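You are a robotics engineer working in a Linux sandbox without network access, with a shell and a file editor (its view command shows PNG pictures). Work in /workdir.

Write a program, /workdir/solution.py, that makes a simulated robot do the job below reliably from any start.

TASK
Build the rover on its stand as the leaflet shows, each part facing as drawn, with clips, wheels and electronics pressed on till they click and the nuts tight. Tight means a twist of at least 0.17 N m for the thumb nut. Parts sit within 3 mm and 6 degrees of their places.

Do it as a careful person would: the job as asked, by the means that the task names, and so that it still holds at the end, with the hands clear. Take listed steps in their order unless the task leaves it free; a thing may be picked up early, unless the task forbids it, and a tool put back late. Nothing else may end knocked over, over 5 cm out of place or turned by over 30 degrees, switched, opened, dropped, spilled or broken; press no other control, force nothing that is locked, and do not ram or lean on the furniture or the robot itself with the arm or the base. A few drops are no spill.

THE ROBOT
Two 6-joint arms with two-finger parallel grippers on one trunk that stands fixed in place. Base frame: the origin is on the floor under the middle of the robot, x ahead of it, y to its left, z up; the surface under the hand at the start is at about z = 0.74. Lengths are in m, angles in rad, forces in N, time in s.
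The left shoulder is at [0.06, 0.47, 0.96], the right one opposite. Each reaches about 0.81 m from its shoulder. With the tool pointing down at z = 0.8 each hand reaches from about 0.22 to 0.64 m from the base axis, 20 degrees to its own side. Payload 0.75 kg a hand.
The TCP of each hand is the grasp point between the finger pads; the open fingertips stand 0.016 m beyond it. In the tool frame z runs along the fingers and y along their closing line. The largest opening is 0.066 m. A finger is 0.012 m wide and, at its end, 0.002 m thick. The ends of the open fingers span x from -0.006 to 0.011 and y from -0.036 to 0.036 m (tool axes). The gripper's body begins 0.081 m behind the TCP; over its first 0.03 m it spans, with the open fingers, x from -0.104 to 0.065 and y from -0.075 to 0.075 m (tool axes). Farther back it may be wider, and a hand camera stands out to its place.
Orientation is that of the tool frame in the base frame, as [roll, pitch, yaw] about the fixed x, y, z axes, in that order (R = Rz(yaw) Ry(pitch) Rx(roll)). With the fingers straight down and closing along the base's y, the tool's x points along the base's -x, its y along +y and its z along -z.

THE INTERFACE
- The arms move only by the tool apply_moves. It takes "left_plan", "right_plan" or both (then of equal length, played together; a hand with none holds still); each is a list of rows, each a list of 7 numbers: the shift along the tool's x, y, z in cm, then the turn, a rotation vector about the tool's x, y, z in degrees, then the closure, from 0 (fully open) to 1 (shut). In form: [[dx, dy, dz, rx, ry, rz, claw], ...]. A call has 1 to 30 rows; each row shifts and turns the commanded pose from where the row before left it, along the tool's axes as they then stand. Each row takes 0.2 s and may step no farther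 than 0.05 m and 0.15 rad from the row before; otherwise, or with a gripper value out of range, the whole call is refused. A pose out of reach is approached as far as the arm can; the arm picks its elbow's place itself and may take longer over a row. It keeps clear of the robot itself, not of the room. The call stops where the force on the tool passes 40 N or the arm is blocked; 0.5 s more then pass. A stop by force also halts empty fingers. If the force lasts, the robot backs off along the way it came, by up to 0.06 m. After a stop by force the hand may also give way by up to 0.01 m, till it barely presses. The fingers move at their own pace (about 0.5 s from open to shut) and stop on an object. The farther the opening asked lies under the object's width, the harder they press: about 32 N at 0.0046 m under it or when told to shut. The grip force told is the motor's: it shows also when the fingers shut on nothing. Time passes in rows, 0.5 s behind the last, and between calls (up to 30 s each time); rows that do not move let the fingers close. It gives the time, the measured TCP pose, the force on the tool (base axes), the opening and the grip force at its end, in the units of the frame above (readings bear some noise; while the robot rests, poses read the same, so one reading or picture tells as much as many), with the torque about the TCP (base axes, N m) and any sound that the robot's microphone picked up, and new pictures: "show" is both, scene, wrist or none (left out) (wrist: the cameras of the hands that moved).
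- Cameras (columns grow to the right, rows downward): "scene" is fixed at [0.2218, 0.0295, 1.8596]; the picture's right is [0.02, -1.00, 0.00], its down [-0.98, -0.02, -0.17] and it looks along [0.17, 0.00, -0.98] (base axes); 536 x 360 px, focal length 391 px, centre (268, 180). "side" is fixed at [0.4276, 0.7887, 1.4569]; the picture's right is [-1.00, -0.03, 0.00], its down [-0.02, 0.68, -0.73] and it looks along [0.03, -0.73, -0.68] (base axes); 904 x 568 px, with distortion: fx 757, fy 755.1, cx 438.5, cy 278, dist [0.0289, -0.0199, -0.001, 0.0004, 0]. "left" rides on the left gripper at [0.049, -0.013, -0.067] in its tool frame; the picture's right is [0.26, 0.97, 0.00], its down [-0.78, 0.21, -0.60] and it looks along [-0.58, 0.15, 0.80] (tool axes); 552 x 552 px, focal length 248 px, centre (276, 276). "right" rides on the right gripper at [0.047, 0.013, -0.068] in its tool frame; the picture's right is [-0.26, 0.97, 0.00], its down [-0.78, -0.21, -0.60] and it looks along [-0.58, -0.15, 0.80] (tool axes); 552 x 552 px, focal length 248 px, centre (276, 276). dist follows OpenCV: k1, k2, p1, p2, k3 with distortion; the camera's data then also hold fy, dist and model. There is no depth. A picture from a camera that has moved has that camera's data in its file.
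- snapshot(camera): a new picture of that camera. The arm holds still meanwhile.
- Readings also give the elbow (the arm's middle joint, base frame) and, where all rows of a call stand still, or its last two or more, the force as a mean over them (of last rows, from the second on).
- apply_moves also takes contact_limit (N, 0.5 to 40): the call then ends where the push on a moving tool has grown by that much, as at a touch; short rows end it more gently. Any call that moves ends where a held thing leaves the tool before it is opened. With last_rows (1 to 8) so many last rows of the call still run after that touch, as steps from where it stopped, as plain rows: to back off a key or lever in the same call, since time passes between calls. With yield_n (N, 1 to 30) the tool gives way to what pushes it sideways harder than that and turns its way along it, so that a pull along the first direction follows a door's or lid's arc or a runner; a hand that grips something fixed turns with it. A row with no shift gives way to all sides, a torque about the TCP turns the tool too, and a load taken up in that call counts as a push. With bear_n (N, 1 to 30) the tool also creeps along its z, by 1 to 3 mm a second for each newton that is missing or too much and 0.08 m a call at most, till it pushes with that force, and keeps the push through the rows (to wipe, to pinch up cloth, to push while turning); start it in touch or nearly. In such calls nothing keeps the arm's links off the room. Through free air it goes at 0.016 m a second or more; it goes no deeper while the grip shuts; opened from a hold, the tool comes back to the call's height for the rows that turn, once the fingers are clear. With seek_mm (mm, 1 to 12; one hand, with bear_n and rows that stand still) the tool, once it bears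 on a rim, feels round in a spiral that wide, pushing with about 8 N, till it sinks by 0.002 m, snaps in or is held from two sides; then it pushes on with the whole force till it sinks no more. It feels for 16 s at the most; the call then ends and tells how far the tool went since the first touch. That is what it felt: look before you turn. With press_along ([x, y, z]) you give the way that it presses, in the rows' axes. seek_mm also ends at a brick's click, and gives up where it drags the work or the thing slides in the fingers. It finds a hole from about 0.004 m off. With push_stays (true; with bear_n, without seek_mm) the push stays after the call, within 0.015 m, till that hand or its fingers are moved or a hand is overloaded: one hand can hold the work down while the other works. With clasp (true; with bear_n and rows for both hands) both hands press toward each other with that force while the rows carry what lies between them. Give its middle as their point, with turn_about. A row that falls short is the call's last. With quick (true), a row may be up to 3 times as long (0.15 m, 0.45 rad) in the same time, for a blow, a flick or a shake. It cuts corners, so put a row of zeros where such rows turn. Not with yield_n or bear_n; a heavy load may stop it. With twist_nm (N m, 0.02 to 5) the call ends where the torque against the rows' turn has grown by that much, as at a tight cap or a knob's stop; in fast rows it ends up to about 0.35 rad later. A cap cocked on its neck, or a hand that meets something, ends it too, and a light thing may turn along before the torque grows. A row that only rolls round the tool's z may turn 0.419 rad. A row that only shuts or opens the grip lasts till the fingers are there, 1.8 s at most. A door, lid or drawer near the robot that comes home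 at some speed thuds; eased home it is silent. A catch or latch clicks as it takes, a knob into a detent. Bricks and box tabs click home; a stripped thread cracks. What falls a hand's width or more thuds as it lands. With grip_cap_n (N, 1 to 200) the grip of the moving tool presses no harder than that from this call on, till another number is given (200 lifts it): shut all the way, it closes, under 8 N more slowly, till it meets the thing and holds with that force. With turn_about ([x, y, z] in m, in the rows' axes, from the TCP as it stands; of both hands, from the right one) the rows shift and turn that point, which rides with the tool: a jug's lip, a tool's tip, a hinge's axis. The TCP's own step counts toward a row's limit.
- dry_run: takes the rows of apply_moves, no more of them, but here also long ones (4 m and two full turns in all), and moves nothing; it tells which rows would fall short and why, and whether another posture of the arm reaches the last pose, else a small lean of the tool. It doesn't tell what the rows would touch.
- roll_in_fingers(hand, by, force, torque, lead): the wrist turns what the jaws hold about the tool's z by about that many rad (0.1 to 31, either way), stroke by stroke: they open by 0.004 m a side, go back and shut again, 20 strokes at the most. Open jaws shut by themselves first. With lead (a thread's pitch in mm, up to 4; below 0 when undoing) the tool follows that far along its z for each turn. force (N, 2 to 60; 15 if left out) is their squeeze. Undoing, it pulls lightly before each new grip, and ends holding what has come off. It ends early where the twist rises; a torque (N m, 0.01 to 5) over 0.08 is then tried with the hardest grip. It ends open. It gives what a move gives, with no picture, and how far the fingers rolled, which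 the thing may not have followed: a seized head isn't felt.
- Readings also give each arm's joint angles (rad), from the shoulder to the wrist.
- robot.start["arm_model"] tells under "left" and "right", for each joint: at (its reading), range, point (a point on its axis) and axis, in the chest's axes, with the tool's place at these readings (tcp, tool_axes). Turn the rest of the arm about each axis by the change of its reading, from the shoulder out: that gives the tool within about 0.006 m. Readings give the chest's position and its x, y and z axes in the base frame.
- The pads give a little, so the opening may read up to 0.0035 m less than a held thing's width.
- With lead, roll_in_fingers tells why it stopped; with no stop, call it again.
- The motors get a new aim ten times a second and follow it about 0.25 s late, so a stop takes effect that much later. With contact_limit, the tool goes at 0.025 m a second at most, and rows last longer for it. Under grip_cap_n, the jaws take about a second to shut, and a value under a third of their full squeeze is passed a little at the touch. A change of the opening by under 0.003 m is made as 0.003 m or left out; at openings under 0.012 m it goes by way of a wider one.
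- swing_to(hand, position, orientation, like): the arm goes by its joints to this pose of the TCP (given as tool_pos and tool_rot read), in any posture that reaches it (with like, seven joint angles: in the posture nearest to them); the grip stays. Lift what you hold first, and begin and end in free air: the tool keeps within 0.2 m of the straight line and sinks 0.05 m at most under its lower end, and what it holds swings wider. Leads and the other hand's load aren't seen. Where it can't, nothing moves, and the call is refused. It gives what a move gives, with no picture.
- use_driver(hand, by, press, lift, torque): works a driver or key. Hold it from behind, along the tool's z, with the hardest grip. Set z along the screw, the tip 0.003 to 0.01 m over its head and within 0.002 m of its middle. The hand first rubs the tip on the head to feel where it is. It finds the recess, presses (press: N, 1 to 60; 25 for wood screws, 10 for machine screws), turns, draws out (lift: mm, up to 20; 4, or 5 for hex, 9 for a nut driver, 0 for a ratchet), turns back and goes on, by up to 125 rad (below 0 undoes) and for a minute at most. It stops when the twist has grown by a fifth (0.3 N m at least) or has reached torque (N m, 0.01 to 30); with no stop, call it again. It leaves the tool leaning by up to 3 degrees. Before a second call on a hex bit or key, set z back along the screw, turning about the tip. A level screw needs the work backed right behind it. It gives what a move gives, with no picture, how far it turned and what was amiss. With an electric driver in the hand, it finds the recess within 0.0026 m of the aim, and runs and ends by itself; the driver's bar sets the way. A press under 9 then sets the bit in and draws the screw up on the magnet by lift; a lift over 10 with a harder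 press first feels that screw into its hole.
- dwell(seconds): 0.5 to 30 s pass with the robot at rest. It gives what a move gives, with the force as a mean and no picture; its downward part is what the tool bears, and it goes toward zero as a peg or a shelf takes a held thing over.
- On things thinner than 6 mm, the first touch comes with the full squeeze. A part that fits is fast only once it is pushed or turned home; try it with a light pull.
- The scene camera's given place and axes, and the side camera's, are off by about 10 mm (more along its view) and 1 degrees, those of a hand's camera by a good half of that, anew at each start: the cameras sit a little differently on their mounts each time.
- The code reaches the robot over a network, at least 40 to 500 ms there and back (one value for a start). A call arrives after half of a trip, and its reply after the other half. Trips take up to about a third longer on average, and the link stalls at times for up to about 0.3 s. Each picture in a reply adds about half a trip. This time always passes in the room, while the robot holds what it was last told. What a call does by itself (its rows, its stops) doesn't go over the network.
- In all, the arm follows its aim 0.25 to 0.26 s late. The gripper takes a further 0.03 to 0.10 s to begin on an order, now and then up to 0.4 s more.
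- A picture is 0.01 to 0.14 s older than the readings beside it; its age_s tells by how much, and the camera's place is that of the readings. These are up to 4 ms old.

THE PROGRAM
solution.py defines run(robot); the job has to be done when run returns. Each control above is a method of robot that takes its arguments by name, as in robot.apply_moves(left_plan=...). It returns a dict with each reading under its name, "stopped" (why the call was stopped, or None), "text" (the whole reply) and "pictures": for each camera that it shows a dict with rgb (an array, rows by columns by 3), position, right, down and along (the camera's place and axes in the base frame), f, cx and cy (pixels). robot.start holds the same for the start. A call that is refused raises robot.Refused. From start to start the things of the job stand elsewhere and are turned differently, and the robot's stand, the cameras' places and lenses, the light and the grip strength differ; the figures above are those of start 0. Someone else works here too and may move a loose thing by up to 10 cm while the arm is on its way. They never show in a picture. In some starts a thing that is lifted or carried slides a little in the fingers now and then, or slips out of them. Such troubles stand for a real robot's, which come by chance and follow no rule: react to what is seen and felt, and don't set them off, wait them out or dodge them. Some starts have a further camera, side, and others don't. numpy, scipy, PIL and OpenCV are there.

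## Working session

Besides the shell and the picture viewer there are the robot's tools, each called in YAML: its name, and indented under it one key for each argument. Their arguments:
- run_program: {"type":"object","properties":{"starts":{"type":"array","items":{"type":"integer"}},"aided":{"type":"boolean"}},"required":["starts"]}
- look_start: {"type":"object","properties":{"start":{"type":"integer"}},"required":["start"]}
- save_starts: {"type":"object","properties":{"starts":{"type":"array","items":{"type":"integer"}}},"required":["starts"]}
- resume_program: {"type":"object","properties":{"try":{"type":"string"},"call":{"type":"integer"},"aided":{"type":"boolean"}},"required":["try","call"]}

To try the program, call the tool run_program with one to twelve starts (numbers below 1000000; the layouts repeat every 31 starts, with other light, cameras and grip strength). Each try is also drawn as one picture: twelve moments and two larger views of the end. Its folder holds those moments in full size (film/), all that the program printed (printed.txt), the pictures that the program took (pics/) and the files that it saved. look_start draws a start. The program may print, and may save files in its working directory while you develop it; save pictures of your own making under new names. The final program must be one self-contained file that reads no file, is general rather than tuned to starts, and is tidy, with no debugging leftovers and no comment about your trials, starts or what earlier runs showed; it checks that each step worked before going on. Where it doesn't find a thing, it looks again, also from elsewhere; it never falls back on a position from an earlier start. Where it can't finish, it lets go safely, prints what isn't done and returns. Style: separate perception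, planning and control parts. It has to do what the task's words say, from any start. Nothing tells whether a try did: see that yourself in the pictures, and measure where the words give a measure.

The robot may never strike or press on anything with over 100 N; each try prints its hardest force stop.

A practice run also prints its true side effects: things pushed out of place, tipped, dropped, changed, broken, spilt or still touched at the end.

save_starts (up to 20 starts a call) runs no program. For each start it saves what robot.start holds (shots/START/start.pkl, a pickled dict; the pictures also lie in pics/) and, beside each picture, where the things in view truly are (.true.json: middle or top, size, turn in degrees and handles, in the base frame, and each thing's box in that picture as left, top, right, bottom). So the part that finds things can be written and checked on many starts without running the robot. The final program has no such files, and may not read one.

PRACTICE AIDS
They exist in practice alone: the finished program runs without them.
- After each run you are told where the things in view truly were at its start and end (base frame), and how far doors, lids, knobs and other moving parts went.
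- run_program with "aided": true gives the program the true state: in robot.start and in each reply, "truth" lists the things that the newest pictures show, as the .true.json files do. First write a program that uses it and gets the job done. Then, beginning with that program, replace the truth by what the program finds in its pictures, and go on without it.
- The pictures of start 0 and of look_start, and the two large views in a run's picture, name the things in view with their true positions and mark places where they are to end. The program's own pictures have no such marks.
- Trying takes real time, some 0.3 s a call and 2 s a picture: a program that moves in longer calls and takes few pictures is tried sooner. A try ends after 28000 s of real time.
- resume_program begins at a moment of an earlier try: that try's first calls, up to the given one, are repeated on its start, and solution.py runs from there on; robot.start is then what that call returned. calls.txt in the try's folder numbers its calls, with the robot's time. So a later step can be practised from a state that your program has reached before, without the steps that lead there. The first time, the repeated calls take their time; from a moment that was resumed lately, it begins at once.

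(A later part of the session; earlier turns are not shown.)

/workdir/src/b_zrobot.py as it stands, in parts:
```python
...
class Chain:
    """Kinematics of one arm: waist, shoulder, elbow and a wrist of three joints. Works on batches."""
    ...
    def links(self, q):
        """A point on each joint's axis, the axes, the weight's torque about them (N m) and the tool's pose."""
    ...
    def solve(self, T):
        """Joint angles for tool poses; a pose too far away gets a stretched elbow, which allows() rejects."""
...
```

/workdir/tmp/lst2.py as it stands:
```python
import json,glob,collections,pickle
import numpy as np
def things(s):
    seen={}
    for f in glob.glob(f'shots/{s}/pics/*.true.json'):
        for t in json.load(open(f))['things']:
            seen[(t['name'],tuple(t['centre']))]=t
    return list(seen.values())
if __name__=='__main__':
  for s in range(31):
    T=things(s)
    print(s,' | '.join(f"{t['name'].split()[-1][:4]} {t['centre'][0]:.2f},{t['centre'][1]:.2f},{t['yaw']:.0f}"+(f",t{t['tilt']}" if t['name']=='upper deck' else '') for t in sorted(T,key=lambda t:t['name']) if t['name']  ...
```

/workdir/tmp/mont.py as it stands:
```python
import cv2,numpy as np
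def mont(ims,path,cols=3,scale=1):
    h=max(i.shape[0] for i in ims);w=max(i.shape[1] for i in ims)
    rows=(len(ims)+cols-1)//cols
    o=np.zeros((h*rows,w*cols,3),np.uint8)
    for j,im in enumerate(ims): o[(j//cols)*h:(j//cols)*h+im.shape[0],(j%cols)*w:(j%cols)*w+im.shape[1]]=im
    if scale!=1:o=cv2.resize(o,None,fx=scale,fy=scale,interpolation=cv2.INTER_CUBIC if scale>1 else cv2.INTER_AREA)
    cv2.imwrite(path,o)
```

```bash
cd /workdir; cat src/b_zrobot.py src/c_vision.py dev/lib.py
```

```text
# ======================================================================================
# Model of the robot
# ======================================================================================

HANDS = ("left", "right")
OPENING = 66.0
FINGERTIP = np.array([3.0, 0.0, 16.0])


def turns(axis, angles):
    """Rotations about one coordinate axis."""
    R = np.zeros(np.shape(angles) + (3, 3))
    i, j = (axis + 1) % 3, (axis + 2) % 3
    R[..., axis, axis], R[..., i, i], R[..., j, j] = 1, np.cos(angles), np.cos(angles)
    R[..., j, i], R[..., i, j] = np.sin(angles), -np.sin(angles)
    return R


class Chain:
    """Kinematics of one arm: waist, shoulder, elbow and a wrist of three joints. Works on batches."""

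    AXES = (2, 1, 1, 2, 1, 2)
    LINKS = np.array([(0, 0, 0), (59.6, 0, 300), (0, 0, 300), (0, 0, 0), (0, 0, 0), (0, 0, 200)])
    LOW = np.array([-2.0, -1.7, 0.42, -2.95, 0.25, -2.97])
    HIGH = np.array([2.0, 1.17, 2.9, 2.95, 2.13, 2.97])
    MASSES = {1: (0.8, (20, 0, 200)), 2: (0.75, (0, 0, 170)), 5: (0.75, (-20, 0, 90))}

    def __init__(self, shoulder):
        self.shoulder = np.array(shoulder, float)

    def links(self, q):
        """A point on each joint's axis, the axes, the weight's torque about them (N m) and the tool's pose."""
        q = np.asarray(q, float)
        R, p = np.broadcast_to(np.eye(3), q.shape[:-1] + (3, 3)), np.broadcast_to(self.shoulder, q.shape[:-1] + (3,))
        origins, axes, torque = np.zeros(q.shape + (3,)), np.zeros(q.shape + (3,)), np.zeros(q.shape)
        for j, axis in enumerate(self.AXES):
            origins[..., j, :], axes[..., j, :] = p, R[..., axis]
            R = R @ turns(axis, q[..., j])
            if j in self.MASSES:
                mass, centre = self.MASSES[j]
                lever = (p + R @ np.array(centre, float))[..., None, :] - origins
                torque += 0.00981 * mass * (axes[..., 1] * lever[..., 0] - axes[..., 0] * lever[..., 1])
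            p = p + R @ self.LINKS[j]
        T = np.zeros(q.shape[:-1] + (4, 4))
        T[..., :3, :3], T[..., :3, 3], T[..., 3, 3] = R, p, 1
        return origins, axes, torque, T

    def tool(self, q):
        return self.links(q)[3]

    def solve(self, T):
        """Joint angles for tool poses; a pose too far away gets a stretched elbow, which allows() rejects."""
        wrist = T[..., :3, 3] - self.LINKS[5, 2] * T[..., :3, 2] - self.shoulder
        upper, fore, crank = norm(self.LINKS[1]), self.LINKS[2, 2], np.arctan2(self.LINKS[1, 0], self.LINKS[1, 2])
        bend = np.arccos(np.clip(((wrist ** 2).sum(-1) - upper ** 2 - fore ** 2) / (2 * upper * fore), -1, 1))
        waist, elbow = np.arctan2(wrist[..., 1], wrist[..., 0]), bend + crank
        shoulder = (np.arctan2(np.hypot(wrist[..., 0], wrist[..., 1]), wrist[..., 2]) - crank
                    - np.arctan2(fore * np.sin(bend), upper + fore * np.cos(bend)))
        M = turns(1, -shoulder - elbow) @ turns(2, -waist) @ T[..., :3, :3]
        return np.stack([waist, shoulder, elbow, np.arctan2(M[..., 1, 2], M[..., 0, 2]),
                         np.arccos(np.clip(M[..., 2, 2], -1, 1)), np.arctan2(M[..., 2, 1], -M[..., 2, 0])], -1)

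    def allows(self, q):
        return ((q > self.LOW) & (q < self.HIGH)).all(-1)

    def strain(self, q):
        """How awkward postures are: close to a limit, stretched or with the wrist nearly straight."""
        room = np.minimum(q - self.LOW, self.HIGH - q)
        cost = (np.clip(1 - room / [0.2, 0.15, 0.35, 0.5, 0.4, 0.2], 0, 1) ** 2).sum(-1) + 0.1 * np.abs(q[..., 3])
        return np.where(self.allows(q), cost, np.inf)


def finger_pieces(opening):
    """The tapering ends of both fingers, in the tool's frame."""
    return [(np.vstack([box((-2, 8), k * (opening / 2 + np.array([0.15, 1.75])), (16,)),
                        box((-18.6, 17.7), k * (opening / 2 + np.array([4.5, 22.2])), (-32,))]), "black")
            for k in SIDES]


def finger_root_pieces(opening):
    levels = [((-18.6, 17.7), (4.5, 22.2), -32), ((-25, 28), (5, 25), -41), ((-28, 28), (6, 25), -55),
              ((-20, 20), (3, 25), -73)]
    return [(np.vstack([box(x, k * (opening / 2 + np.array(y)), (z,)) for x, y, z in levels]), "black") for k in SIDES]


@functools.lru_cache(maxsize=None)
def gripper_shape(hand, opening):
    """Fingers, rail, motor, wrist, the housing behind and the camera in front."""
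    camera = -15 if hand == "left" else 15
    body = [box((-22, 22), (-76, 76), (-100, -73)), box((-36, 28), (-28, 28), (-215, -100)),
            np.vstack([box((-106,), (-23, 23), (-118, -90)), box((-36,), (-23, 23), (-142, -105))]),
            np.vstack([box((46, 66), (camera - 12, camera + 12), (-92, -68)), box((22,), (camera - 5, camera + 5), (-88, -78))])]
    return Shape(finger_pieces(opening) + finger_root_pieces(opening) + [(corners, "black") for corners in body], 6)
# ======================================================================================
# Perception: pictures, and models fitted to them
# ======================================================================================

MATERIALS = ["blue", "green", "red", "yellow", "brass", "wood", "orange", "black", "white", "metal", "hole", "other"]
MATERIAL = {name: number for number, name in enumerate(MATERIALS)}
UNKNOWN = MATERIAL["other"]
# hue and its spread in degrees, and the saturations between which the colour becomes certain
HUES = {"blue": (222, 16, 0.06, 0.22), "green": (142, 22, 0.05, 0.18), "red": (0, 10, 0.12, 0.3),
        "yellow": (50, 7, 0.12, 0.4), "brass": (43, 8, 0.08, 0.25), "wood": (31, 7, 0.1, 0.25),
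        "orange": (22, 8, 0.3, 0.5)}


def ramp(value, low, high):
    return np.clip((value - low) / (high - low), 0, 1)


def likeness(colours):
    """How much colours (the bare table being 1, 1, 1) look like each material."""
    r, g, b = np.moveaxis(colours, -1, 0)
    x, y, level = r - (g + b) / 2, (g - b) * 0.866, colours.max(-1)
    hue, saturation = np.arctan2(y, x), np.hypot(x, y) / (level + 0.15)
    grey = 1 - ramp(saturation, 0.12, 0.25)
    table = {name: np.exp(-0.5 * (wrap(hue - centre * DEG) / (spread * DEG)) ** 2) * ramp(saturation, low, high)
             for name, (centre, spread, low, high) in HUES.items()}
    table["black"] = grey * (1 - ramp(level, 0.4, 0.7))
    table["white"] = grey * ramp(level, 0.55, 1.05)
    table["metal"] = grey * ramp(level, 0.1, 0.3)
    table["hole"] = table["other"] = np.ones_like(level)
    return np.stack([table[name] for name in MATERIALS], -1).astype(np.float32)


class Frame:
    """A pose that a fit may adjust."""

    def __init__(self, T):
        self.T = np.array(T, float)


class Picture(Frame):
    """A camera's picture; T is the camera's pose (x right, y down, z along)."""

    def __init__(self, data):
        super().__init__(pose(np.array(data["position"]) * 1000,
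                              orthonormal(np.array([data["right"], data["down"], data["along"]]).T)))
        self.f, self.centre = float(data["f"]), np.array([data["cx"], data["cy"]]) - 0.5
        rgb = np.ascontiguousarray(data["rgb"])
        if data.get("dist") is not None:
            lens = np.array([[self.f, 0, self.centre[0]], [0, data.get("fy", self.f), self.centre[1]], [0, 0, 1]])
            plain = lens.copy()
            plain[1, 1] = self.f
            rgb = cv2.undistort(rgb, lens, np.array(data["dist"], float), None, plain)
        self.rgb, self.size = rgb, np.array(rgb.shape[1::-1])
        self.hidden = np.zeros(rgb.shape[:2], np.uint8)
        self.colour = cv2.GaussianBlur(rgb.astype(np.float32), (0, 0), 0.6)
        self.colour /= self.table_colour()

    def table_colour(self):
        v, u = np.mgrid[4:self.size[1]:8, 4:self.size[0]:8]
        uv = np.c_[u.ravel(), v.ravel()]
        colours, spot = self.colour[uv[:, 1], uv[:, 0]] + 1, self.on_level(uv, TABLE_Z)
        usable = (np.ptp(colours, axis=1) < 0.3 * colours.max(1)) & (colours.mean(1) > 70)
        central = usable & (np.abs(spot[:, 0] - 480) < 260) & (np.abs(spot[:, 1]) < 600)
        colours = colours[central if central.sum() > 150 else usable]
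        if len(colours) < 20:
            return np.full(3, 170, np.float32)
        level = colours.mean(1)
        return (np.median(colours / level[:, None], axis=0) * np.percentile(level, 65)).astype(np.float32)

    def project(self, points):
        local = apply(inv(self.T), points)
        return local[..., :2] / np.maximum(local[..., 2:], 1e-3) * self.f + self.centre

    def rays(self, uv):
        flat = (np.asarray(uv, float) - self.centre) / self.f
        return unit(np.concatenate([flat, np.ones_like(flat[..., :1])], -1)) @ self.T[:3, :3].T

    def on_level(self, uv, z):
        rays = self.rays(uv)
        return self.T[:3, 3] + rays * ((z - self.T[2, 3]) / np.minimum(rays[..., 2], -1e-3))[..., None]

    def shows(self, uv, margin=2):
        inside = ((uv > margin) & (uv < self.size - 1 - margin)).all(-1)
        u, v = np.moveaxis(np.clip(np.rint(uv), 0, self.size - 1).astype(int), -1, 0)
        return inside & (self.hidden[v, u] == 0)

    def sample(self, uv):
        return cv2.remap(self.colour, uv.astype(np.float32), None, cv2.INTER_LINEAR, borderMode=cv2.BORDER_REPLICATE)


class Thing(Frame):
    """A shape at a pose."""

    def __init__(self, shape, T):
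        super().__init__(T)
        self.shape = shape


def cast(things, origin, rays):
    """First hits of unit rays: distance, thing, solid, material and normal."""
    distance, normal = np.full(len(rays), np.inf), np.zeros((len(rays), 3))
    which, solid, material = np.full(len(rays), -1), np.full(len(rays), -1), np.full(len(rays), UNKNOWN)
    for number, thing in enumerate(things):
        to = apply(thing.T, thing.shape.centre) - origin
        ahead = rays @ to
        index = np.flatnonzero(to @ to - thing.shape.radius ** 2 < ahead * np.abs(ahead))
        if len(index):
            d, owner, n = thing.shape.cast(apply(inv(thing.T), origin), rays[index] @ thing.T[:3, :3])
            hit = d < distance[index]
            index, owner = index[hit], owner[hit]
            distance[index], which[index], solid[index] = d[hit], number, owner
            material[index] = np.array([MATERIAL[s.material] for s in thing.shape.solids])[owner]
            normal[index] = n[hit] @ thing.T[:3, :3].T
    return distance, which, solid, material, normal


class Outline:
    """The edges of one thing that a picture should show, and where they are found in it."""

    def __init__(self, picture, thing, others=(), most=900):
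        self.picture, self.thing = picture, thing
        shape, eye = thing.shape, picture.T[:3, 3]
        to_eye = apply(inv(thing.T), eye) - shape.points
        front1, front2 = (shape.n1 * to_eye).sum(1) > 0, (shape.n2 * to_eye).sum(1) > 0
        index = np.flatnonzero((front1 != front2) | (front1 & shape.sharp))
        points = apply(thing.T, shape.points[index])
        index = index[picture.shows(picture.project(points)) & ((points - eye) @ picture.T[:3, 2] > 15)]
        thinning = max(1.0, len(index) / (2 * most))
        index = index[np.arange(0, len(index) - 0.5, thinning).astype(int)]
        points = apply(thing.T, shape.points[index])
        uv = picture.project(points)
        tangent = picture.project(points + shape.tangents[index] @ thing.T[:3, :3].T) - uv
        length = np.linalg.norm(tangent, axis=1) * shape.length[index] * thinning
        normal = unit(tangent[:, ::-1] * [1, -1])
        hits = cast([thing] + [o for o in others if o is not thing], eye,
                    picture.rays(np.vstack([uv + 0.6 * normal, uv - 0.6 * normal])))
        distance, which, solid, material, facing = (h.reshape(2, len(index), *h.shape[1:]) for h in hits)
        depth = np.linalg.norm(points - eye, axis=1)
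        own = (which == 0) & (solid == shape.owner[index])
        slack = 0.7 + 2.5 * depth / picture.f
        seen = own.any(0) & (distance > depth - slack).all(0) & (length > 0.2)
        same = (material[0] == material[1]) & ((facing[0] * facing[1]).sum(1) > 0.85)
        step = np.ptp(np.minimum(distance, 1e4), axis=0) > 2 * slack
        keep = seen & (~same | step)
        faint = np.where(same, 0.3, np.where(material[0] == material[1], 0.6, 1.0))
        faint = faint * np.where((np.abs(points[:, 2] - TABLE_Z) < 2.5) & (material == UNKNOWN).any(0), 0.4, 1)
        self.index, self.normal, self.material = index[keep], normal[keep], material[:, keep]
        self.weight = (np.minimum(length, 4) / 3 * faint)[keep]
        self.found, self.strength = np.zeros((keep.sum(), 1, 2)), np.zeros((keep.sum(), 1))

    def points(self):
        return apply(self.thing.T, self.thing.shape.points[self.index])

    def search(self, reach):
        """Collects the likely places of each edge point within reach pixels across it."""
        if not len(self.index):
            return
        uv, normal = self.picture.project(self.points()), self.normal
        offsets = np.arange(-reach - 2.5, reach + 2.6, 0.5)
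        line = uv[:, None] + offsets[:, None] * normal[:, None]
        aside = (normal[:, ::-1] * [1, -1])[:, None]
        colours = sum(self.picture.sample(line + k * aside) for k in (-1, 0, 1)) / 3
        change = colours[:, 2:] - colours[:, :-2]
        tint = change - change.mean(-1, keepdims=True)
        slope = np.sqrt((change ** 2).mean(-1) + 3 * (tint ** 2).mean(-1))
        before, here, after = slope[:, 2:-4], slope[:, 3:-3], slope[:, 4:-2]
        peak = (here > before) & (here >= after) & self.picture.shows(line[:, 4:-4], 1)
        best = np.argsort(-here * peak, axis=1)[:, :2 + int(reach / 2)]
        row = np.arange(len(uv))[:, None]
        before, here, after = before[row, best], here[row, best], after[row, best]
        place = offsets[best + 4] + 0.25 * np.clip((before - after) / np.minimum(before - 2 * here + after, -1e-6), -1, 1)
        plus, minus = colours[row, best + 7], colours[row, best + 1]
        floor = 0.012 + 0.03 * (plus + minus).mean(-1) / 2
        self.strength = peak[row, best] * here ** 2 / (here ** 2 + floor ** 2) * self.agreement(plus, minus)
        self.found = uv[:, None] + place[..., None] * normal[:, None]

    def agreement(self, plus, minus):
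        """How well the colours on both sides of an edge suit the materials expected there."""
        row, (a, b) = np.arange(len(plus)), self.material
        on_plus, on_minus = likeness(plus), likeness(minus)
        darker = (minus.mean(-1) - plus.mean(-1)) / (minus.mean(-1) + plus.mean(-1) + 0.1)
        tone = np.array([{"black": -2, "hole": -1, "white": 1}.get(name, 0) for name in MATERIALS])
        votes = np.sign(tone[b] - tone[a])[:, None] * np.clip(darker * 8, -1, 1) * 0.7
        for material, sign in ((a, 1), (b, -1)):
            coloured = (material < len(HUES))[:, None]
            votes = votes + coloured * sign * 2 * (on_plus[row, :, material] - on_minus[row, :, material])
        present = np.where((a == b)[:, None], np.maximum(on_plus[row, :, a], on_minus[row, :, a]),
                           on_plus[row, :, a] * 0.5 + on_minus[row, :, b] * 0.5)
        expected = np.where((a == b) | ((tone[a] == tone[b]) & (np.minimum(a, b) >= len(HUES))), 0.7, 0.3)
        return np.clip(expected[:, None] + votes, 0.03, 1) * (0.2 + 0.8 * ramp(present, 0.1, 0.7))

    def misses(self, spread):
        """Each point's distance to its likeliest place in the picture, and the trust in that place."""
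        miss = ((self.found - self.picture.project(self.points())[:, None]) * self.normal[:, None]).sum(-1)
        trust = self.strength * np.exp(-0.5 * (miss / spread) ** 2)
        row, best = np.arange(len(miss)), trust.argmax(1)
        return miss[row, best], trust[row, best]

    def pull(self):
        """Pixels across the edge for each mm that its point moves."""
        local = apply(inv(self.picture.T), self.points())
        inward = -(self.normal * local[:, :2]).sum(1) / local[:, 2]
        return (np.c_[self.normal, inward] * self.picture.f / local[:, 2:]) @ self.picture.T[:3, :3].T

    def quality(self):
        """The share of the expected edges that the picture bears out."""
        return float(self.weight @ self.misses(0.9)[1] / (self.weight.sum() + 1))


class Tie:
    """What is known of a frame's pose beforehand: relative to another frame, or to the base."""

    def __init__(self, frame, shift, turn, to=None, axes=None):
        self.frame, self.to = frame, to or Frame(np.eye(4))
        self.relative = inv(self.to.T) @ frame.T
        axes = np.eye(3) if axes is None else axes
        self.weights = np.kron(np.eye(2), axes.T) / np.r_[np.broadcast_to(shift, 3), np.broadcast_to(turn, 3)][:, None]


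class Fit:
    """Adjusts frames so that the edges of things fall on their edges in pictures."""

    def __init__(self, sights, ties, others=()):
        self.sights, self.ties = sights, ties
        self.frames = list({id(t.frame): t.frame for t in ties}.values())
        self.slot = {id(f): slice(6 * k, 6 * k + 6) for k, f in enumerate(self.frames)}
        self.others = list({id(t): t for t in [*others, *(thing for _, thing in sights)]}.values())
        self.outlines, self.information = [], np.eye(6 * len(self.frames))

    def run(self, reach=6, most=900):
        while True:
            self.outlines = [Outline(picture, thing, self.others, most) for picture, thing in self.sights]
            for outline in self.outlines:
                outline.search(max(reach, 2))
            for share in (0.6, 0.5, 0.4, 0.3):
                self.step(max(reach * share, 0.6))
            if reach <= 2:
                return self
            reach = max(reach * 0.5, 2)

    def rows(self, outline, spread):
        miss, trust = outline.misses(spread)
        pull, points = outline.pull(), outline.points()
        rows = np.zeros((len(miss), 6 * len(self.frames)))
        for frame, sign in ((outline.thing, 1), (outline.picture, -1)):
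            if id(frame) in self.slot:
                rows[:, self.slot[id(frame)]] = sign * np.c_[pull, np.cross(points - frame.T[:3, 3], pull)]
        weight = np.sqrt(trust * outline.weight) / (1.3 * spread)
        return rows * weight[:, None], miss * weight

    def tie_rows(self, tie):
        rows = np.zeros((6, 6 * len(self.frames)))
        rows[:, self.slot[id(tie.frame)]] = np.eye(6)
        if id(tie.to) in self.slot:
            lever = -np.eye(6)
            lever[:3, 3:] = -np.cross(np.eye(3), tie.frame.T[:3, 3] - tie.to.T[:3, 3]).T
            rows[:, self.slot[id(tie.to)]] = lever
        return tie.weights @ rows, tie.weights @ gap(tie.frame.T, tie.to.T @ tie.relative)

    def step(self, spread):
        blocks = [self.rows(o, spread) for o in self.outlines if len(o.index)] + [self.tie_rows(t) for t in self.ties]
        self.information = sum(a.T @ a for a, _ in blocks)
        change = np.linalg.solve(self.information, sum(a.T @ b for a, b in blocks))
        for frame in self.frames:
            frame.T = twist(change[self.slot[id(frame)]], frame.T[:3, 3]) @ frame.T

    def quality(self, thing):
        """The share of a thing's expected edges that was found, and their length in pixels."""
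        outlines = [o for o in self.outlines if o.thing is thing]
        lengths = np.array([3 * o.weight.sum() for o in outlines])
        return float(lengths @ [o.quality() for o in outlines] / (lengths.sum() + 1e-6)), float(lengths.sum())


class Matcher:
    """Slides outlines over a part of a picture to find where they match best."""

    def __init__(self, picture, middle, half, slack=1.2):
        self.picture, self.half = picture, int(half)
        self.corner = np.rint(middle).astype(int) - self.half
        v, u = np.mgrid[:2 * self.half + 1, :2 * self.half + 1]
        uv = np.stack([u, v], -1) + self.corner
        colours, shown = picture.sample(uv), picture.shows(uv, 0)
        du, dv = cv2.Sobel(colours, -1, 1, 0) / 8, cv2.Sobel(colours, -1, 0, 1) / 8
        slopes = [np.sqrt(((du * np.cos(a) + dv * np.sin(a)) ** 2).mean(-1)) for a in np.arange(8) * np.pi / 8]
        floor = 0.008 + 0.02 * colours.mean(-1)
        self.edges = []
        for k in range(8):
            edge = np.maximum(slopes[k] - slopes[k - 4], 0)
            edge = np.where(shown, edge ** 2 / (edge ** 2 + floor ** 2), 0.3).astype(np.float32)
            self.edges.append(cv2.GaussianBlur(edge, (0, 0), slack))
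        self.looks = np.where(shown, np.moveaxis(likeness(colours), -1, 0), 0.3).astype(np.float32)

    def best_shift(self, outline, reach):
        """The best score of an outline and its shift in pixels."""
        uv = self.picture.project(outline.points()) - self.corner
        turn = np.rint(np.arctan2(outline.normal[:, 1], outline.normal[:, 0]) / np.pi * 8).astype(int) % 8
        spots = np.rint([uv, uv + 1.8 * outline.normal, uv - 1.8 * outline.normal]).astype(int)
        spots = np.clip(spots, reach, 2 * self.half - reach)
        total = np.zeros((2 * reach + 1,) * 2, np.float32)
        for k, (a, b) in enumerate(outline.material.T):
            here, plus, minus = ((slice(v - reach, v + reach + 1), slice(u - reach, u + reach + 1))
                                 for u, v in spots[:, k])
            if a == UNKNOWN:
                a, b, plus, minus = b, a, minus, plus
            if b != UNKNOWN:
                colour = (self.looks[a][plus] + self.looks[b][minus]) / 2
            elif a < len(HUES) or a == MATERIAL["black"]:
                colour = self.looks[a][plus] * (1 - 0.8 * self.looks[a][minus])
            else:
                colour = self.looks[a][plus]
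            total += outline.weight[k] * (self.edges[turn[k]][here] + 0.2) * (colour + 0.15)
        v, u = np.unravel_index(total.argmax(), total.shape)
        return float(total[v, u] / (outline.weight.sum() + 3)), np.array([u - reach, v - reach])


def match_poses(picture, shape, poses, reach, others=(), level=True):
    """Ranks poses of a shape, each shifted by up to reach mm (on its level, or across the view)."""
    middles = np.array([apply(T, shape.centre) for T in poses])
    local = apply(inv(picture.T), middles.mean(0))
    if local[2] < 20:
        return []
    scale = picture.f / local[2]
    pixels = int(np.clip(reach * scale, 2, 60))
    extent = (shape.radius + np.linalg.norm(middles - middles.mean(0), axis=1).max()) * scale * norm(local) / local[2]
    matcher = Matcher(picture, picture.project(middles.mean(0)), min(extent + pixels + 6, 420))
    ranked = []
    for T, middle in zip(poses, middles):
        outline = Outline(picture, Thing(shape, T), others, most=70)
        if len(outline.index) > 5:
            score, shift = matcher.best_shift(outline, pixels)
            uv, eye = picture.project(middle) + shift, picture.T[:3, 3]
            moved = picture.on_level(uv, middle[2]) if level else eye + picture.rays(uv) * norm(middle - eye)
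            ranked.append((score, pose(moved - middle) @ T))
    return sorted(ranked, key=lambda entry: -entry[0])
import sys,pickle,json,os,time,glob
sys.path[:0]=['/workdir/tmp']
for f in sorted(glob.glob('/workdir/src/*.py')): exec(compile(open(f).read(),f,'exec'))
from mont import mont
from lst2 import things as truth
np.set_printoptions(precision=2,suppress=True,linewidth=200)
def overlay(p,outs,sc=2,size=None,pad=25,label=''):
    uv=np.vstack([p.project(o.points()) for o in outs]+[np.zeros((0,2))])
    if not len(uv): uv=np.array([[200,200],[300,300.]])
    c=(uv.min(0)+uv.max(0))/2;half=np.ptp(uv,axis=0).max()/2+pad
    if size: sc=size/(2*half)
    M=np.array([[sc,0,-(c[0]-half)*sc],[0,sc,-(c[1]-half)*sc]])
    im=cv2.warpAffine(p.rgb[...,::-1].copy(),M,(int(2*half*sc+.5),)*2,flags=cv2.INTER_CUBIC)
    for o in outs:
        if not len(o.index):continue
        t=o.misses(0.9)[1]
        for q,tt in zip(p.project(o.points())@M[:,:2].T+M[:,2],t):
            cv2.circle(im,tuple((q*16).astype(int)),10,(0,255,0) if tt>0.3 else (0,0,255),-1,cv2.LINE_AA,4)
    cv2.putText(im,'%s %s'%(label,' '.join('%.2f'%o.quality() for o in outs[:4])),(5,20),0,0.6,(0,255,255),2)
    return im
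def start(s): return pickle.load(open(f'/workdir/shots/{s}/start.pkl','rb'))
```

```bash
cd /workdir; cat dev/xlib.py dev/x4.py; cat tmp/s1.py tmp/g2.py tmp/lst2.py tmp/mont.py; ls runs/010_start23 runs/010_start23/*; cat runs/010_start23/calls.txt | head -20
```

```text
import numpy as np, pickle, time
from scipy.spatial.transform import Rotation as Rot
np.set_printoptions(precision=4,suppress=True,linewidth=200)
def unit(v):
    v=np.asarray(v,float);return v/np.linalg.norm(v)
def rotv(v): return Rot.from_rotvec(v).as_matrix()
def logr(R): return Rot.from_matrix(R).as_rotvec()
def Rz(a): return rotv([0,0,a])
def Ry(a): return rotv([0,a,0])
def Rx(a): return rotv([a,0,0])
SH={'left':np.array([0.06,0.47,0.96]),'right':np.array([0.06,-0.47,0.96])}
def ik(h,p,R):
    w=np.asarray(p)-0.2*R[:,2]-SH[h]
    q1=np.arctan2(w[1],w[0]);r=np.hypot(w[0],w[1]);d=np.linalg.norm(w)
    a=np.hypot(.3,.0596);b=.3;off=np.arctan2(.0596,.3)
    if d>a+b-0.002: return None
    e=np.arccos(np.clip((d*d-a*a-b*b)/(2*a*b),-1,1))
    q3=e+off
    q2=np.arctan2(r,w[2])-np.arctan2(b*np.sin(e),a+b*np.cos(e))-off
    M=(Rz(q1)@Ry(q2+q3)).T@R
    q5=np.arccos(np.clip(M[2,2],-1,1));q4=np.arctan2(M[1,2],M[0,2]);q6=np.arctan2(M[2,1],-M[2,0])
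    return np.array([q1,q2,q3,q4,q5,q6])
def pose(r,h): return np.array(r[h+'_tool_pos']),Rot.from_euler('xyz',r[h+'_tool_rot']).as_matrix()
class A:
    def __init__(s,robot,h):
        s.robot=robot;s.h=h;s.p,s.R=pose(robot.start,h);s.c=0
        cam=robot.start['pictures'].get(h)
        sg=1 if h=='left' else -1
        Rc=np.array([[0.26*sg,0.97,0],[-0.78,0.21*sg,-0.6],[-0.58,0.15*sg,0.8]]).T;s.pc=np.array([0.049,-0.013*sg,-0.067])
        U,_,V=np.linalg.svd(Rc);s.Rc=U@V
    def go(s,p,R,c=None,hold=0,step=0.04,**k):
        p=np.array(p,float)
        if c is not None: s.c=c
        if ik(s.h,p,R) is None: print('unreachable',p);return None
        rv=logr(s.R.T@R)
        n=int(max(1,np.ceil(np.linalg.norm(p-s.p)/step),np.ceil(np.linalg.norm(rv)/0.14)))
        rows=[];Rc=s.R
        for i in range(n):
            rows.append(list(Rc.T@(p-s.p)/n*100)+list(np.degrees(rv/n))+[s.c]);Rc=Rc@rotv(rv/n)
        rows+=[[0]*6+[s.c]]*hold
        while len(rows)>30:
            s.robot.apply_moves(**{s.h+'_plan':rows[:30]});rows=rows[30:]
        r=s.robot.apply_moves(**{s.h+'_plan':rows},**k)
        s.p,s.R=p,R
        q,Q=pose(r,s.h)
        print(s.h,'cmd',p.round(4),'err mm',((q-p)*1000).round(1),'deg',np.degrees(logr(Q@R.T)).round(2),r['stopped'],r[s.h+'_ft_force'],r[s.h+'_width'],r['time_s'])
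        s.last=r
        return r
    def lookpose(s,t,d,dist,roll=0):
        d=unit(d)
        right=unit(np.cross(d,[0,0,-1.]));down=np.cross(d,right)
        R=np.array([right,down,d]).T@Rz(roll)@s.Rc.T
        return np.array(t)-d*dist-R@s.pc,R
def fk(h,q):
    R=Rz(q[0])@Ry(q[1]);p=SH[h]+R@[0.0596,0,0.3]
    R=R@Ry(q[2]);p=p+R@[0,0,0.3]
    R=R@Rz(q[3])@Ry(q[4])@Rz(q[5]);return p+R@[0,0,0.2],R
def qread(r,h):
    q=np.array(r[h+'_joint angles'])[[0,1,3,4,5,6]]
    return q*([-1,1,1,-1,1,-1] if h=='left' else 1)
def toolR(h,p,tilt,roll,az=0):
    d=np.asarray(p)-SH[h];a=np.arctan2(d[1],d[0])+np.radians(az)
    return Rz(a)@Ry(np.pi-np.radians(tilt))@Rz(np.radians(roll))
def goq(s,q,hold=0,nmin=1,c=None,**k):
    if c is not None: s.c=c
    q0=ik(s.h,s.p,s.R);n=nmin
    while True:
        P=[(s.p,s.R)]+[fk(s.h,q0+(q-q0)*(i+1)/n) for i in range(n)]
        rows=[list(a[1].T@(b[0]-a[0])*100)+list(np.degrees(logr(a[1].T@b[1])))+[s.c] for a,b in zip(P,P[1:])]
        rr=np.array(rows)
        if np.linalg.norm(rr[:,:3],axis=1).max()<4.5 and np.linalg.norm(rr[:,3:6],axis=1).max()<8.3:break
        n+=1
    rows+=[[0]*6+[s.c]]*hold
    while len(rows)>30:
        s.robot.apply_moves(**{s.h+'_plan':rows[:30]});rows=rows[30:]
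    r=s.robot.apply_moves(**{s.h+'_plan':rows},**k)
    s.p,s.R=P[-1]
    if r['stopped'] or 'out of reach' in r['text']: print(r['text']);s.p,s.R=pose(r,s.h)
    return r
A.goq=goq
def run(robot):
    L=A(robot,'left');Rr=A(robot,'right')
    p=[0.25,-0.45,1.0];Rr.goq(ik('right',p,toolR('right',p,0,0)))
    log=[]
    p=np.array([0.36,0.12,0.93])
    def aim(t,d,dist):
        best=None
        for roll in range(0,360,15):
            pp,RR=Rr.lookpose(t,d,dist,np.radians(roll));q=ik('right',pp,RR)
            if q is None or q[4]<.3 or q[4]>2.1 or abs(q[3])>2.9 or abs(q[5])>2.9 or q[2]>3 or q[1]<-1.7:continue
            c=abs(q[3])+.3*abs(q[5])+abs(q[4]-1.3)
            if best is None or c<best[0]:best=(c,q)
        return best[1]
    def shot(roll,c):
        r=L.goq(ik('left',p,toolR('left',p,0,roll)),c=c,hold=4)
        r=dict(r);r['pictures']=robot.snapshot(camera='right')['pictures'];log.append(('grip','right',r))
    L.goq(ik('left',p,toolR('left',p,0,0)))
    Rr.goq(aim(p+[0,0,0.05],[0.3,1,-0.05],0.22))
    for roll in (-165,-122,-77,-32,13,58,103,148): shot(roll,0)
    L.goq(ik('left',p,toolR('left',p,0,0)),c=0,hold=3)
    Rr.goq(aim(p+[0,0,-0.03],[0.3,1,-0.45],0.16))
    for c in (0,1):
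        for roll in (-165,-122,-77,-32,13,58,103,148)[::1-2*c]: shot(roll,c)
    for H,y in ((Rr,-.45),(L,.45)):
        p=[0.35,y,0.95]
        for c in (0,.2,.4,.6,.8,1):
            r=H.goq(ik(H.h,p,toolR(H.h,p,-10,0)),c=c,hold=4,show='wrist');log.append(('own',H.h,r))
    pickle.dump(log,open('log.pkl','wb'))
exec(open('dev/lib.py').read())
sh=Shape(stand_pieces());ims=[];out={}
for s in range(31):
    st=start(s);best=None
    for cam in ('scene','side','left','right'):
        p=Picture(st['pictures'][cam])
        m=(likeness(p.colour)[...,MATERIAL['wood']]>0.4).astype('u1')
        n,lab,stats,cen=cv2.connectedComponentsWithStats(m)
        for k in range(1,n):
            c=p.on_level(cen[k],775);area=stats[k,4]*(norm(c-p.T[:3,3])/p.f)**2
            if area<2500 or area>16000 or abs(c[1])>200 or not 300<c[0]<700: continue
            poses=[pose([c[0],c[1],740],rot([0,0,a*DEG]))@pose(-sh.centre*[1,1,0]) for a in range(-130,-49,6)]
            for sc,T in match_poses(p,sh,poses,30)[:1]:
                th=Thing(sh,T);F=Fit([(p,th)],[Tie(th,(10,10,8),(1*DEG,1*DEG,.2))]).run(4,300);q=F.quality(th)[0]
                if best is None or q>best[0]:best=(q,th.T,cam,overlay(p,F.outlines,size=150,label=s))
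    if best is None: print(s,None);continue
    T=best[1];ims.append(best[3]);out[s]=T
    ch=[t for t in truth(s) if t['name']=='rover chassis'][0];dk=[t for t in truth(s) if t['name']=='upper deck'][0]
    d=lambda p:(int(np.hypot(p[0]-60,p[1]-470)),int(np.hypot(p[0]-60,p[1]+470)))
    print(s,best[2],'%.2f'%best[0],T[:2,3].round(),round(rotvec(T)[2]/DEG),'c',d(T[:3,3]),'posts',[min(d(apply(T,[*a,0]))) for a in POSTS],'chassis',d(np.array(ch['centre'])*1000),ch['yaw'],'deck',d(np.array(dk['centre'])*1000),dk['yaw'])
mont(ims,'tmp/a.png',8);pickle.dump(out,open('dev/stands.pkl','wb'))
exec(open('dev/shapefit.py').read())
def mk(r,h,label):
    p=Picture(r['pictures'][h]);p.T=p.T0=inv(toolT(r,h))@p.T;p.i=label;p.hand=h;return p
pics=[mk(pickle.load(open(f'shots/{s}/start.pkl','rb')),h,f'{s}{h[0]}') for s in range(31) for h in ('left','right')]
for h in (0,1):
    M=np.array([p.T for p in pics[h::2]]);print(M.mean(0).round(4).tolist(),M[:,:3,3].std(0))
par=dict(h=33,g=.15,x0=-2,x1=8,t=1.8,x2=-16.2,x3=16.8,i2=3.9,o2=18.5,i3=3.9,o3=19.3);T=np.eye(4)
for it in range(1):
    sh=Shape(build('fingers',par),1.0);th=Thing(sh,T);qs=[]
    for p in pics:
        best=None
        for dz in (-12,-6,0,6,12):
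            p.T=p.T0
            for s,TT in match_poses(p,sh,[pose(p.T[:3,2]*dz)],20,level=False):
                p.T=inv(TT)@p.T0;F=campose(p,th,8,sig=(7,.6*DEG));q=F.quality(th)[0]
                if best is None or q>best[0]:best=(q,p.T)
        p.T=best[1];qs.append(best[0])
    print(np.array(qs))
    good=[p for p,q in zip(pics,qs) if q>np.median(qs)*.75]
    th,outs=shapefit('fingers',par,T,good,fixed=['h','g','x0'],reaches=(8,6,4,3,2),camsig=(6,.6*DEG),spacing=1)
    D=np.array([p.T[:3,3]-p.T0[:3,3] for p in good]);print(D.mean(0),D.std(0))
print(pics[46].T[:3,3]-pics[46].T0[:3,3],pics[47].T[:3,3]-pics[47].T0[:3,3])
pickle.dump(par,open('dev/fingers.pkl','wb'))
mont([overlay(p,[o],size=400) for p,o in list(zip(good,outs))[:8]],'tmp/a.png',4)
import json,glob,collections,pickle
import numpy as np
def things(s):
    seen={}
    for f in glob.glob(f'shots/{s}/pics/*.true.json'):
        for t in json.load(open(f))['things']:
            seen[(t['name'],tuple(t['centre']))]=t
    return list(seen.values())
if __name__=='__main__':
  for s in range(31):
    T=things(s)
    print(s,' | '.join(f"{t['name'].split()[-1][:4]} {t['centre'][0]:.2f},{t['centre'][1]:.2f},{t['yaw']:.0f}"+(f",t{t['tilt']}" if t['name']=='upper deck' else '') for t in sorted(T,key=lambda t:t['name']) if t['name'] in('rover chassis','upper deck','rover battery','rover motor','rover wheel')))
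import cv2,numpy as np
def mont(ims,path,cols=3,scale=1):
    h=max(i.shape[0] for i in ims);w=max(i.shape[1] for i in ims)
    rows=(len(ims)+cols-1)//cols
    o=np.zeros((h*rows,w*cols,3),np.uint8)
    for j,im in enumerate(ims): o[(j//cols)*h:(j//cols)*h+im.shape[0],(j%cols)*w:(j%cols)*w+im.shape[1]]=im
    if scale!=1:o=cv2.resize(o,None,fx=scale,fy=scale,interpolation=cv2.INTER_CUBIC if scale>1 else cv2.INTER_AREA)
    cv2.imwrite(path,o)
runs/010_start23/calls.txt
runs/010_start23/film.png
runs/010_start23/log.pkl
runs/010_start23/printed.txt
runs/010_start23/solution.py

runs/010_start23:
calls.txt
film
film.png
log.pkl
pics
printed.txt
solution.py

runs/010_start23/film:
00_0s.png
01_8s.png
02_20s.png
03_26s.png
04_32s.png
05_46s.png
06_51s.png
07_62s.png
08_67s.png
09_73s.png
10_87s.png
11_92s.png

runs/010_start23/pics:
000_left.json
000_left.png
000_right.json
000_right.png
000_scene.json
000_scene.png
000_side.json
000_side.png
007_right.json
007_right.png
009_right.json
009_right.png
012_right.json
012_right.png
014_right.json
014_right.png
017_right.json
017_right.png
019_right.json
019_right.png
022_right.json
022_right.png
024_right.json
024_right.png
030_right.json
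030_right.png
032_right.json
032_right.png
034_right.json
034_right.png
036_right.json
036_right.png
039_right.json
039_right.png
041_right.json
041_right.png
043_right.json
043_right.png
047_right.json
047_right.png
049_right.json
049_right.png
051_right.json
051_right.png
054_right.json
054_right.png
056_right.json
056_right.png
058_right.json
058_right.png
060_right.json
060_right.png
063_right.json
063_right.png
065_right.json
065_right.png
066_right.json
066_right.png
067_right.json
067_right.png
068_right.json
068_right.png
070_right.json
070_right.png
071_right.json
071_right.png
072_right.json
072_right.png
073_left.json
073_left.png
075_left.json
075_left.png
076_left.json
076_left.png
077_left.json
077_left.png
079_left.json
079_left.png
080_left.json
080_left.png
1 1.9 s apply_moves
2 3.8 s apply_moves
3 7.8 s apply_moves
4 13.3 s apply_moves
5 13.6 s snapshot
6 16.5 s apply_moves
7 16.7 s snapshot
8 19.6 s apply_moves
9 19.8 s snapshot
10 22.7 s apply_moves
11 22.9 s snapshot
12 25.8 s apply_moves
13 26.0 s snapshot
14 28.9 s apply_moves
15 29.1 s snapshot
16 32.0 s apply_moves
17 32.2 s snapshot
18 35.1 s apply_moves
19 35.3 s snapshot
20 40.4 s apply_moves
```

View /workdir/start0/pics/000_side.png

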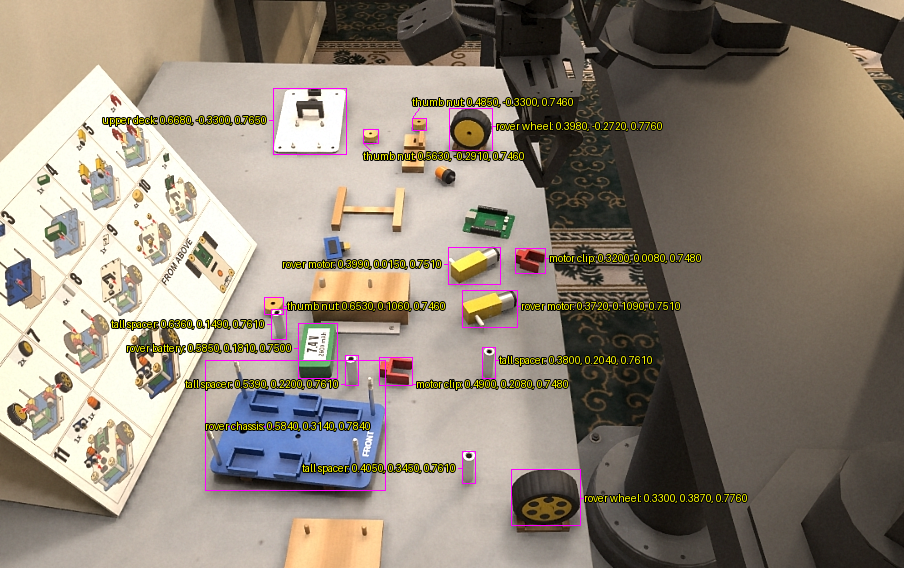

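View /workdir/start0/pics/000_scene.png

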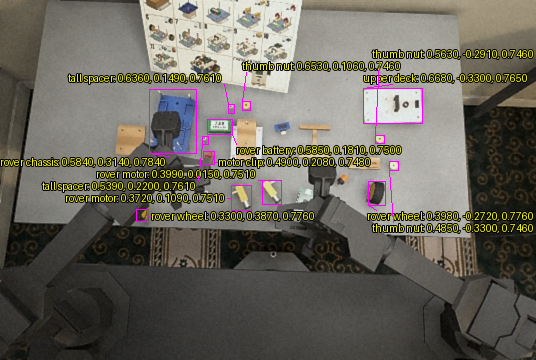

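```bash
cd /workdir; cat > tmp/fr2.py <<'E'
exec(open('dev/lib.py').read())
def qread(r,h):
    q=np.array(r[h+'_joint angles'])[[0,1,3,4,5,6]]
    return q*([-1,1,1,-1,1,-1] if h=='left' else 1)
ch=Chain((60,470,960))
for s in (23,4,9):
    log=pickle.load(open(f'runs/007_start{s}/log.pkl','rb'))
    print(s,len(log))
    prev={}
    rows=[]
    for h,j,qc,r in log:
        q=qread(r,h)
        if h in prev: rows.append((h,j,qc,q,q-prev[h],ch.links(q)[2]))
        prev[h]=q
    for j in range(6):
        A=[];b=[]
        for h,jj,qc,q,dq,tau in rows:
            if abs(dq[j])>0.004: A.append([tau[j],np.sign(dq[j]),np.sign(dq[j])*abs(tau[j])]);b.append((q-qc)[j]*1000)
        A=np.array(A);b=np.array(b);x=np.linalg.solve(A.T@A+np.eye(3)*1e-2,A.T@b)
        print(j,len(b),x,'res',(A@x-b).std().round(2),'tau',A[:,0].min().round(2),A[:,0].max().round(2))
E
python3 tmp/fr2.py; cat dev/x3.py; python3 - <<'E'
import pickle
r=pickle.load(open('/workdir/runs/009_start23/rec.pkl','rb'));print(type(r),len(r),str(r[0])[:900])
E
```

```text
23 210
0 25 [ 0.   -1.63  0.  ] res 1.67 tau 0.0 0.0
1 13 [ 2.83 -4.71 -1.3 ] res 1.97 tau 4.51 8.63
2 31 [  2.26 -15.06   3.2 ] res 3.75 tau 2.96 3.87
3 30 [-14.3   -1.99 -25.46] res 3.51 tau -0.03 0.02
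4 62 [ 8.17 -0.84  1.64] res 4.82 tau 0.1 0.5
5 29 [-1.57 -1.21  3.86] res 4.21 tau -0.0 0.01
4 210
0 25 [ 0.   -1.63  0.  ] res 1.92 tau 0.0 0.0
1 17 [ 2.82 -4.47 -1.29] res 2.53 tau 4.5 8.63
2 32 [ 2.5  -7.58  1.2 ] res 3.52 tau 2.96 3.88
3 35 [-11.5    0.2  -42.24] res 3.8 tau -0.03 0.02
4 54 [ 2.46 -1.76  6.21] res 4.54 tau 0.1 0.5
5 40 [ 0.32 -0.13  1.32] res 4.74 tau -0.0 0.01
9 210
0 25 [ 0.   -1.57  0.  ] res 2.0 tau 0.0 0.0
1 17 [ 2.89 -2.49 -1.5 ] res 2.69 tau 4.44 8.63
2 32 [  2.3  -13.72   2.93] res 4.98 tau 2.98 3.86
3 33 [  1.64  -1.   -29.14] res 4.46 tau -0.03 0.02
4 51 [ 3.82  1.08 -3.8 ] res 4.49 tau 0.1 0.5
5 36 [ 0.56 -0.67  1.73] res 4.58 tau -0.0 0.01
def run(robot):
    log=[]
    for h,sg,poses in [('left',1,[([0.42,0.1,0.9],0),([0.55,0.05,0.92],35)]),('right',-1,[([0.35,-0.3,0.9],0)])]:
        H=A(robot,h)
        for p,t in poses:
            R=toolR(h,p,t,0)
            r=robot.swing_to(hand=h,position=p,orientation=list(Rot.from_matrix(R).as_euler('xyz')))
            print(r['text'])
            H.p,H.R=np.array(p),R
            q0=ik(h,p,R)
            log.append((h,-1,q0,r))
            for j in range(6):
                for d in [0.05,0.045,0.04,0.03,0.02,0.0,-0.002,-0.004,-0.03,-0.02,0.0]:
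                    q=q0.copy();q[j]+=d
                    r=H.goq(q,hold=0)
                    log.append((h,j,q,r))
            for i in range(3):
                log.append((h,-2,q,robot.dwell(seconds=3)))
        p=[0.3,0.35*sg,1.0];H.goq(ik(h,p,toolR(h,p,0,0)))
    pickle.dump(log,open('log.pkl','wb'))
<class 'list'> 155 (array([-7.72740612e-01,  7.19149126e-01,  9.42471441e-01, -7.91497557e-19,
        1.39270562e+00,  3.49065850e-01]), array([-7.74135369e-01,  7.29209937e-01,  9.52070612e-01,  1.40797383e-04,
        1.39116871e+00,  3.45669853e-01]), array([-0.775,  0.731,  0.951, -0.   ,  1.393,  0.346]), [4.2, -5.7, 2.1], 4.8)
```

```bash
cd /workdir; cat > tmp/fr3.py <<'E'
exec(open('dev/lib.py').read())
def qread(r,h):
    q=np.array(r[h+'_joint angles'])[[0,1,3,4,5,6]]
    return q*([-1,1,1,-1,1,-1] if h=='left' else 1)
log=pickle.load(open('runs/007_start23/log.pkl','rb'))
q0=log[70][2]
for h,j,qc,r in log[70:140]:
    print(j,((qc-q0)*1000).round().astype(int)[max(j,0)],((qread(r,h)-qc)*1000).round().astype(int))
E
python3 tmp/fr3.py | paste - - | column -t | cut -c1-150; python3 - <<'E'
import pickle,numpy as np
np.set_printoptions(linewidth=200,suppress=True,precision=1)
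r=pickle.load(open('/workdir/runs/009_start23/rec.pkl','rb'))
for a in r[:40]: print((a[0]-r[0][0])*1000,(a[1]-a[0])*1000,a[3],a[4])
E
```

```text
[0. 0. 0. 0. 0. 0.] [-1.4 10.1  9.6  0.1 -1.5 -3.4] [4.2, -5.7, 2.1] 4.8
[0.5 1.8 1.2 0.9 0.9 0.9] [ -1.7   7.8  16.9  -1.8 -10.1  -1.9] [5.7, -5.6, 3.5] 5.7
[1.  3.6 2.4 1.8 1.8 1.8] [-1.7  7.9 12.9  1.1  0.3 -2.8] [-10.2, 9.2, -1.7] 6.7
[1.4 5.4 3.6 2.6 2.6 2.6] [-2.3  5.  14.2  0.7 -6.4 -3.9] [3.3, -3.6, 3.5] 7.6
[1.9 7.2 4.8 3.5 3.5 3.5] [-2.4  7.5  9.5 -0.9  1.7 -4.1] [-9.2, 7.8, -0.2] 8.6
[2.4 9.  6.  4.4 4.4 4.4] [-1.1  5.6  9.5 -1.9 -0.3 -3.2] [-5.2, 4.3, 0.7] 9.5
[ 2.9 10.8  7.2  5.3  5.3  5.3] [-1.9  9.   8.   1.6 -0.2 -5. ] [-9.3, 7.8, 0.3] 10.5
[ 3.4 12.6  8.4  6.2  6.2  6.2] [-2.4  7.2  7.   0.7 -1.4 -5.9] [-1.9, 1.4, 1.1] 11.4
[ 3.8 14.4  9.6  7.   7.   7. ] [-1.8  7.1  8.  -0.4 -0.7 -3.6] [-5.7, 5.7, 0.6] 12.3
[ 4.3 16.2 10.8  7.9  7.9  7.9] [-1.8  5.7  7.9 -1.3 -3.  -4. ] [3.3, -3.9, 3.1] 13.3
[ 4.8 18.  12.   8.8  8.8  8.8] [-1.8  7.4  5.3 -2.   0.2 -5.3] [-6.4, 5.5, 0.4] 14.2
[ 5.3 19.8 13.2  9.7  9.7  9.7] [-2.5  5.4  5.   1.3 -1.7 -7.1] [-1.9, 2.2, 2.8] 15.2
[ 5.8 21.6 14.4 10.6 10.6 10.6] [-2.1  7.8  1.6 -0.2 -0.3 -5. ] [-3.7, 3.8, 1.4] 16.1
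[ 6.2 23.4 15.6 11.4 11.4 11.4] [-1.1  5.7  4.5 -1.  -1.9 -4.3] [2.6, -2.3, 3.8] 17.1
[ 6.7 25.2 16.8 12.3 12.3 12.3] [-0.7  6.9  3.5 -2.4 -1.5 -2.2] [-4.0, 2.9, 1.7] 18.0
[ 7.2 27.  18.  13.2 13.2 13.2] [-1.3 14.9 -0.  -2.   7.9 -2.3] [0.5, -0.5, 2.3] 19.2
[ 7.7 28.8 19.2 14.1 14.1 14.1] [-1.7 14.8 -3.3 -1.3  5.7 -2.3] [2.3, -2.1, 2.6] 20.1
[ 8.2 30.6 20.4 15.  15.  15. ] [-1.7 13.1 -0.3  0.5  4.8 -3.1] [-5.1, 4.2, -0.7] 21.1
[ 8.6 32.4 21.6 15.8 15.8 15.8] [-2.  11.4 -1.3 -0.4  3.7 -3.8] [-3.9, 2.6, 2.0] 22.0
[ 9.1 34.2 22.8 16.7 16.7 16.7] [-2.2 11.7 -2.  -0.6  7.4 -3.5] [-7.9, 6.6, 0.7] 23.0
[ 9.6 36.  24.  17.6 17.6 17.6] [-2.1  9.3 -0.4 -1.5  4.4 -3.7] [3.6, -3.1, 3.5] 23.9
[10.1 37.8 25.2 18.5 18.5 18.5] [-2.2  7.4 -0.1  1.8  1.5 -3. ] [-2.3, 3.0, 0.7] 24.9
[10.6 39.6 26.4 19.4 19.4 19.4] [-2.1  6.9 -1.2 -0.2  1.8 -1.1] [-2.8, 3.6, 1.4] 25.8
[11.  41.4 27.6 20.2 20.2 20.2] [-3.  11.6 -1.9  0.  10.6 -0.4] [-9.4, 8.2, 0.6] 26.8
[11.5 43.2 28.8 21.1 21.1 21.1] [-2.7 10.  -2.8 -0.8  9.2 -0.5] [-1.5, 0.0, 0.8] 27.7
[12. 45. 30. 22. 22. 22.] [-3.1  8.4 -3.3  1.3  4.1 -1.9] [-1.6, 1.5, 0.9] 28.6
[11.5 43.2 28.8 21.1 21.1 21.1] [-2.5 12.8 -1.3  3.6 10.8 -2.1] [-10.8, 10.8, -1.0] 29.6
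[11.  41.4 27.6 20.2 20.2 20.2] [-2.3 16.5 -3.7  4.5  7.9 -1.4] [4.5, -2.7, 1.3] 30.5
[10.6 39.6 26.4 19.4 19.4 19.4] [-1.7 19.  -3.8  5.2 11.6  0.6] [-9.7, 8.9, -1.7] 31.5
[10.1 37.8 25.2 18.5 18.5 18.5] [-0.8 20.1 -1.4  0.3 11.   2.7] [-10.6, 9.2, -2.3] 32.4
[ 9.6 36.  24.  17.6 17.6 17.6] [-0.3 22.  -1.   0.7 11.8 -2.3] [-1.8, 1.9, -0.4] 33.4
[ 9.1 34.2 22.8 16.7 16.7 16.7] [ 0.1 23.2  0.8  2.8  4.6 -1.8] [5.3, -4.6, 0.6] 34.3
[ 8.6 32.4 21.6 15.8 15.8 15.8] [ 0.3 26.  -0.1  4.4  8.6 -1.2] [-0.4, 1.6, -1.7] 35.2
[ 8.2 30.6 20.4 15.  15.  15. ] [ 0.9 26.9  2.3  4.6  7.2 -0.2] [3.0, -2.8, -0.7] 36.2
[ 7.7 28.8 19.2 14.1 14.1 14.1] [ 1.5 28.3  0.1  4.7 10.   1. ] [-5.6, 6.1, -2.5] 37.1
[ 7.2 27.  18.  13.2 13.2 13.2] [ 2.3 31.7 -3.1  3.6  5.8  2.5] [8.9, -8.8, 0.0] 38.1
[ 6.7 25.2 16.8 12.3 12.3 12.3] [ 2.6 32.   0.6  4.9  6.6  3.1] [-1.4, 1.3, -3.6] 39.0
[ 6.2 23.4 15.6 11.4 11.4 11.4] [ 3.3 33.2  1.9  3.7  5.6  4.4] [8.6, -6.3, -1.1] 40.0
[ 5.8 21.6 14.4 10.6 10.6 10.6] [ 3.  34.8  2.5  5.6  7.   3.5] [-0.6, 0.1, -3.6] 41.0
[ 5.3 19.8 13.2  9.7  9.7  9.7] [ 3.8 35.6  4.5  3.8  6.9  5. ] [5.7, -4.9, -2.8] 41.9bash: column: command not found
```

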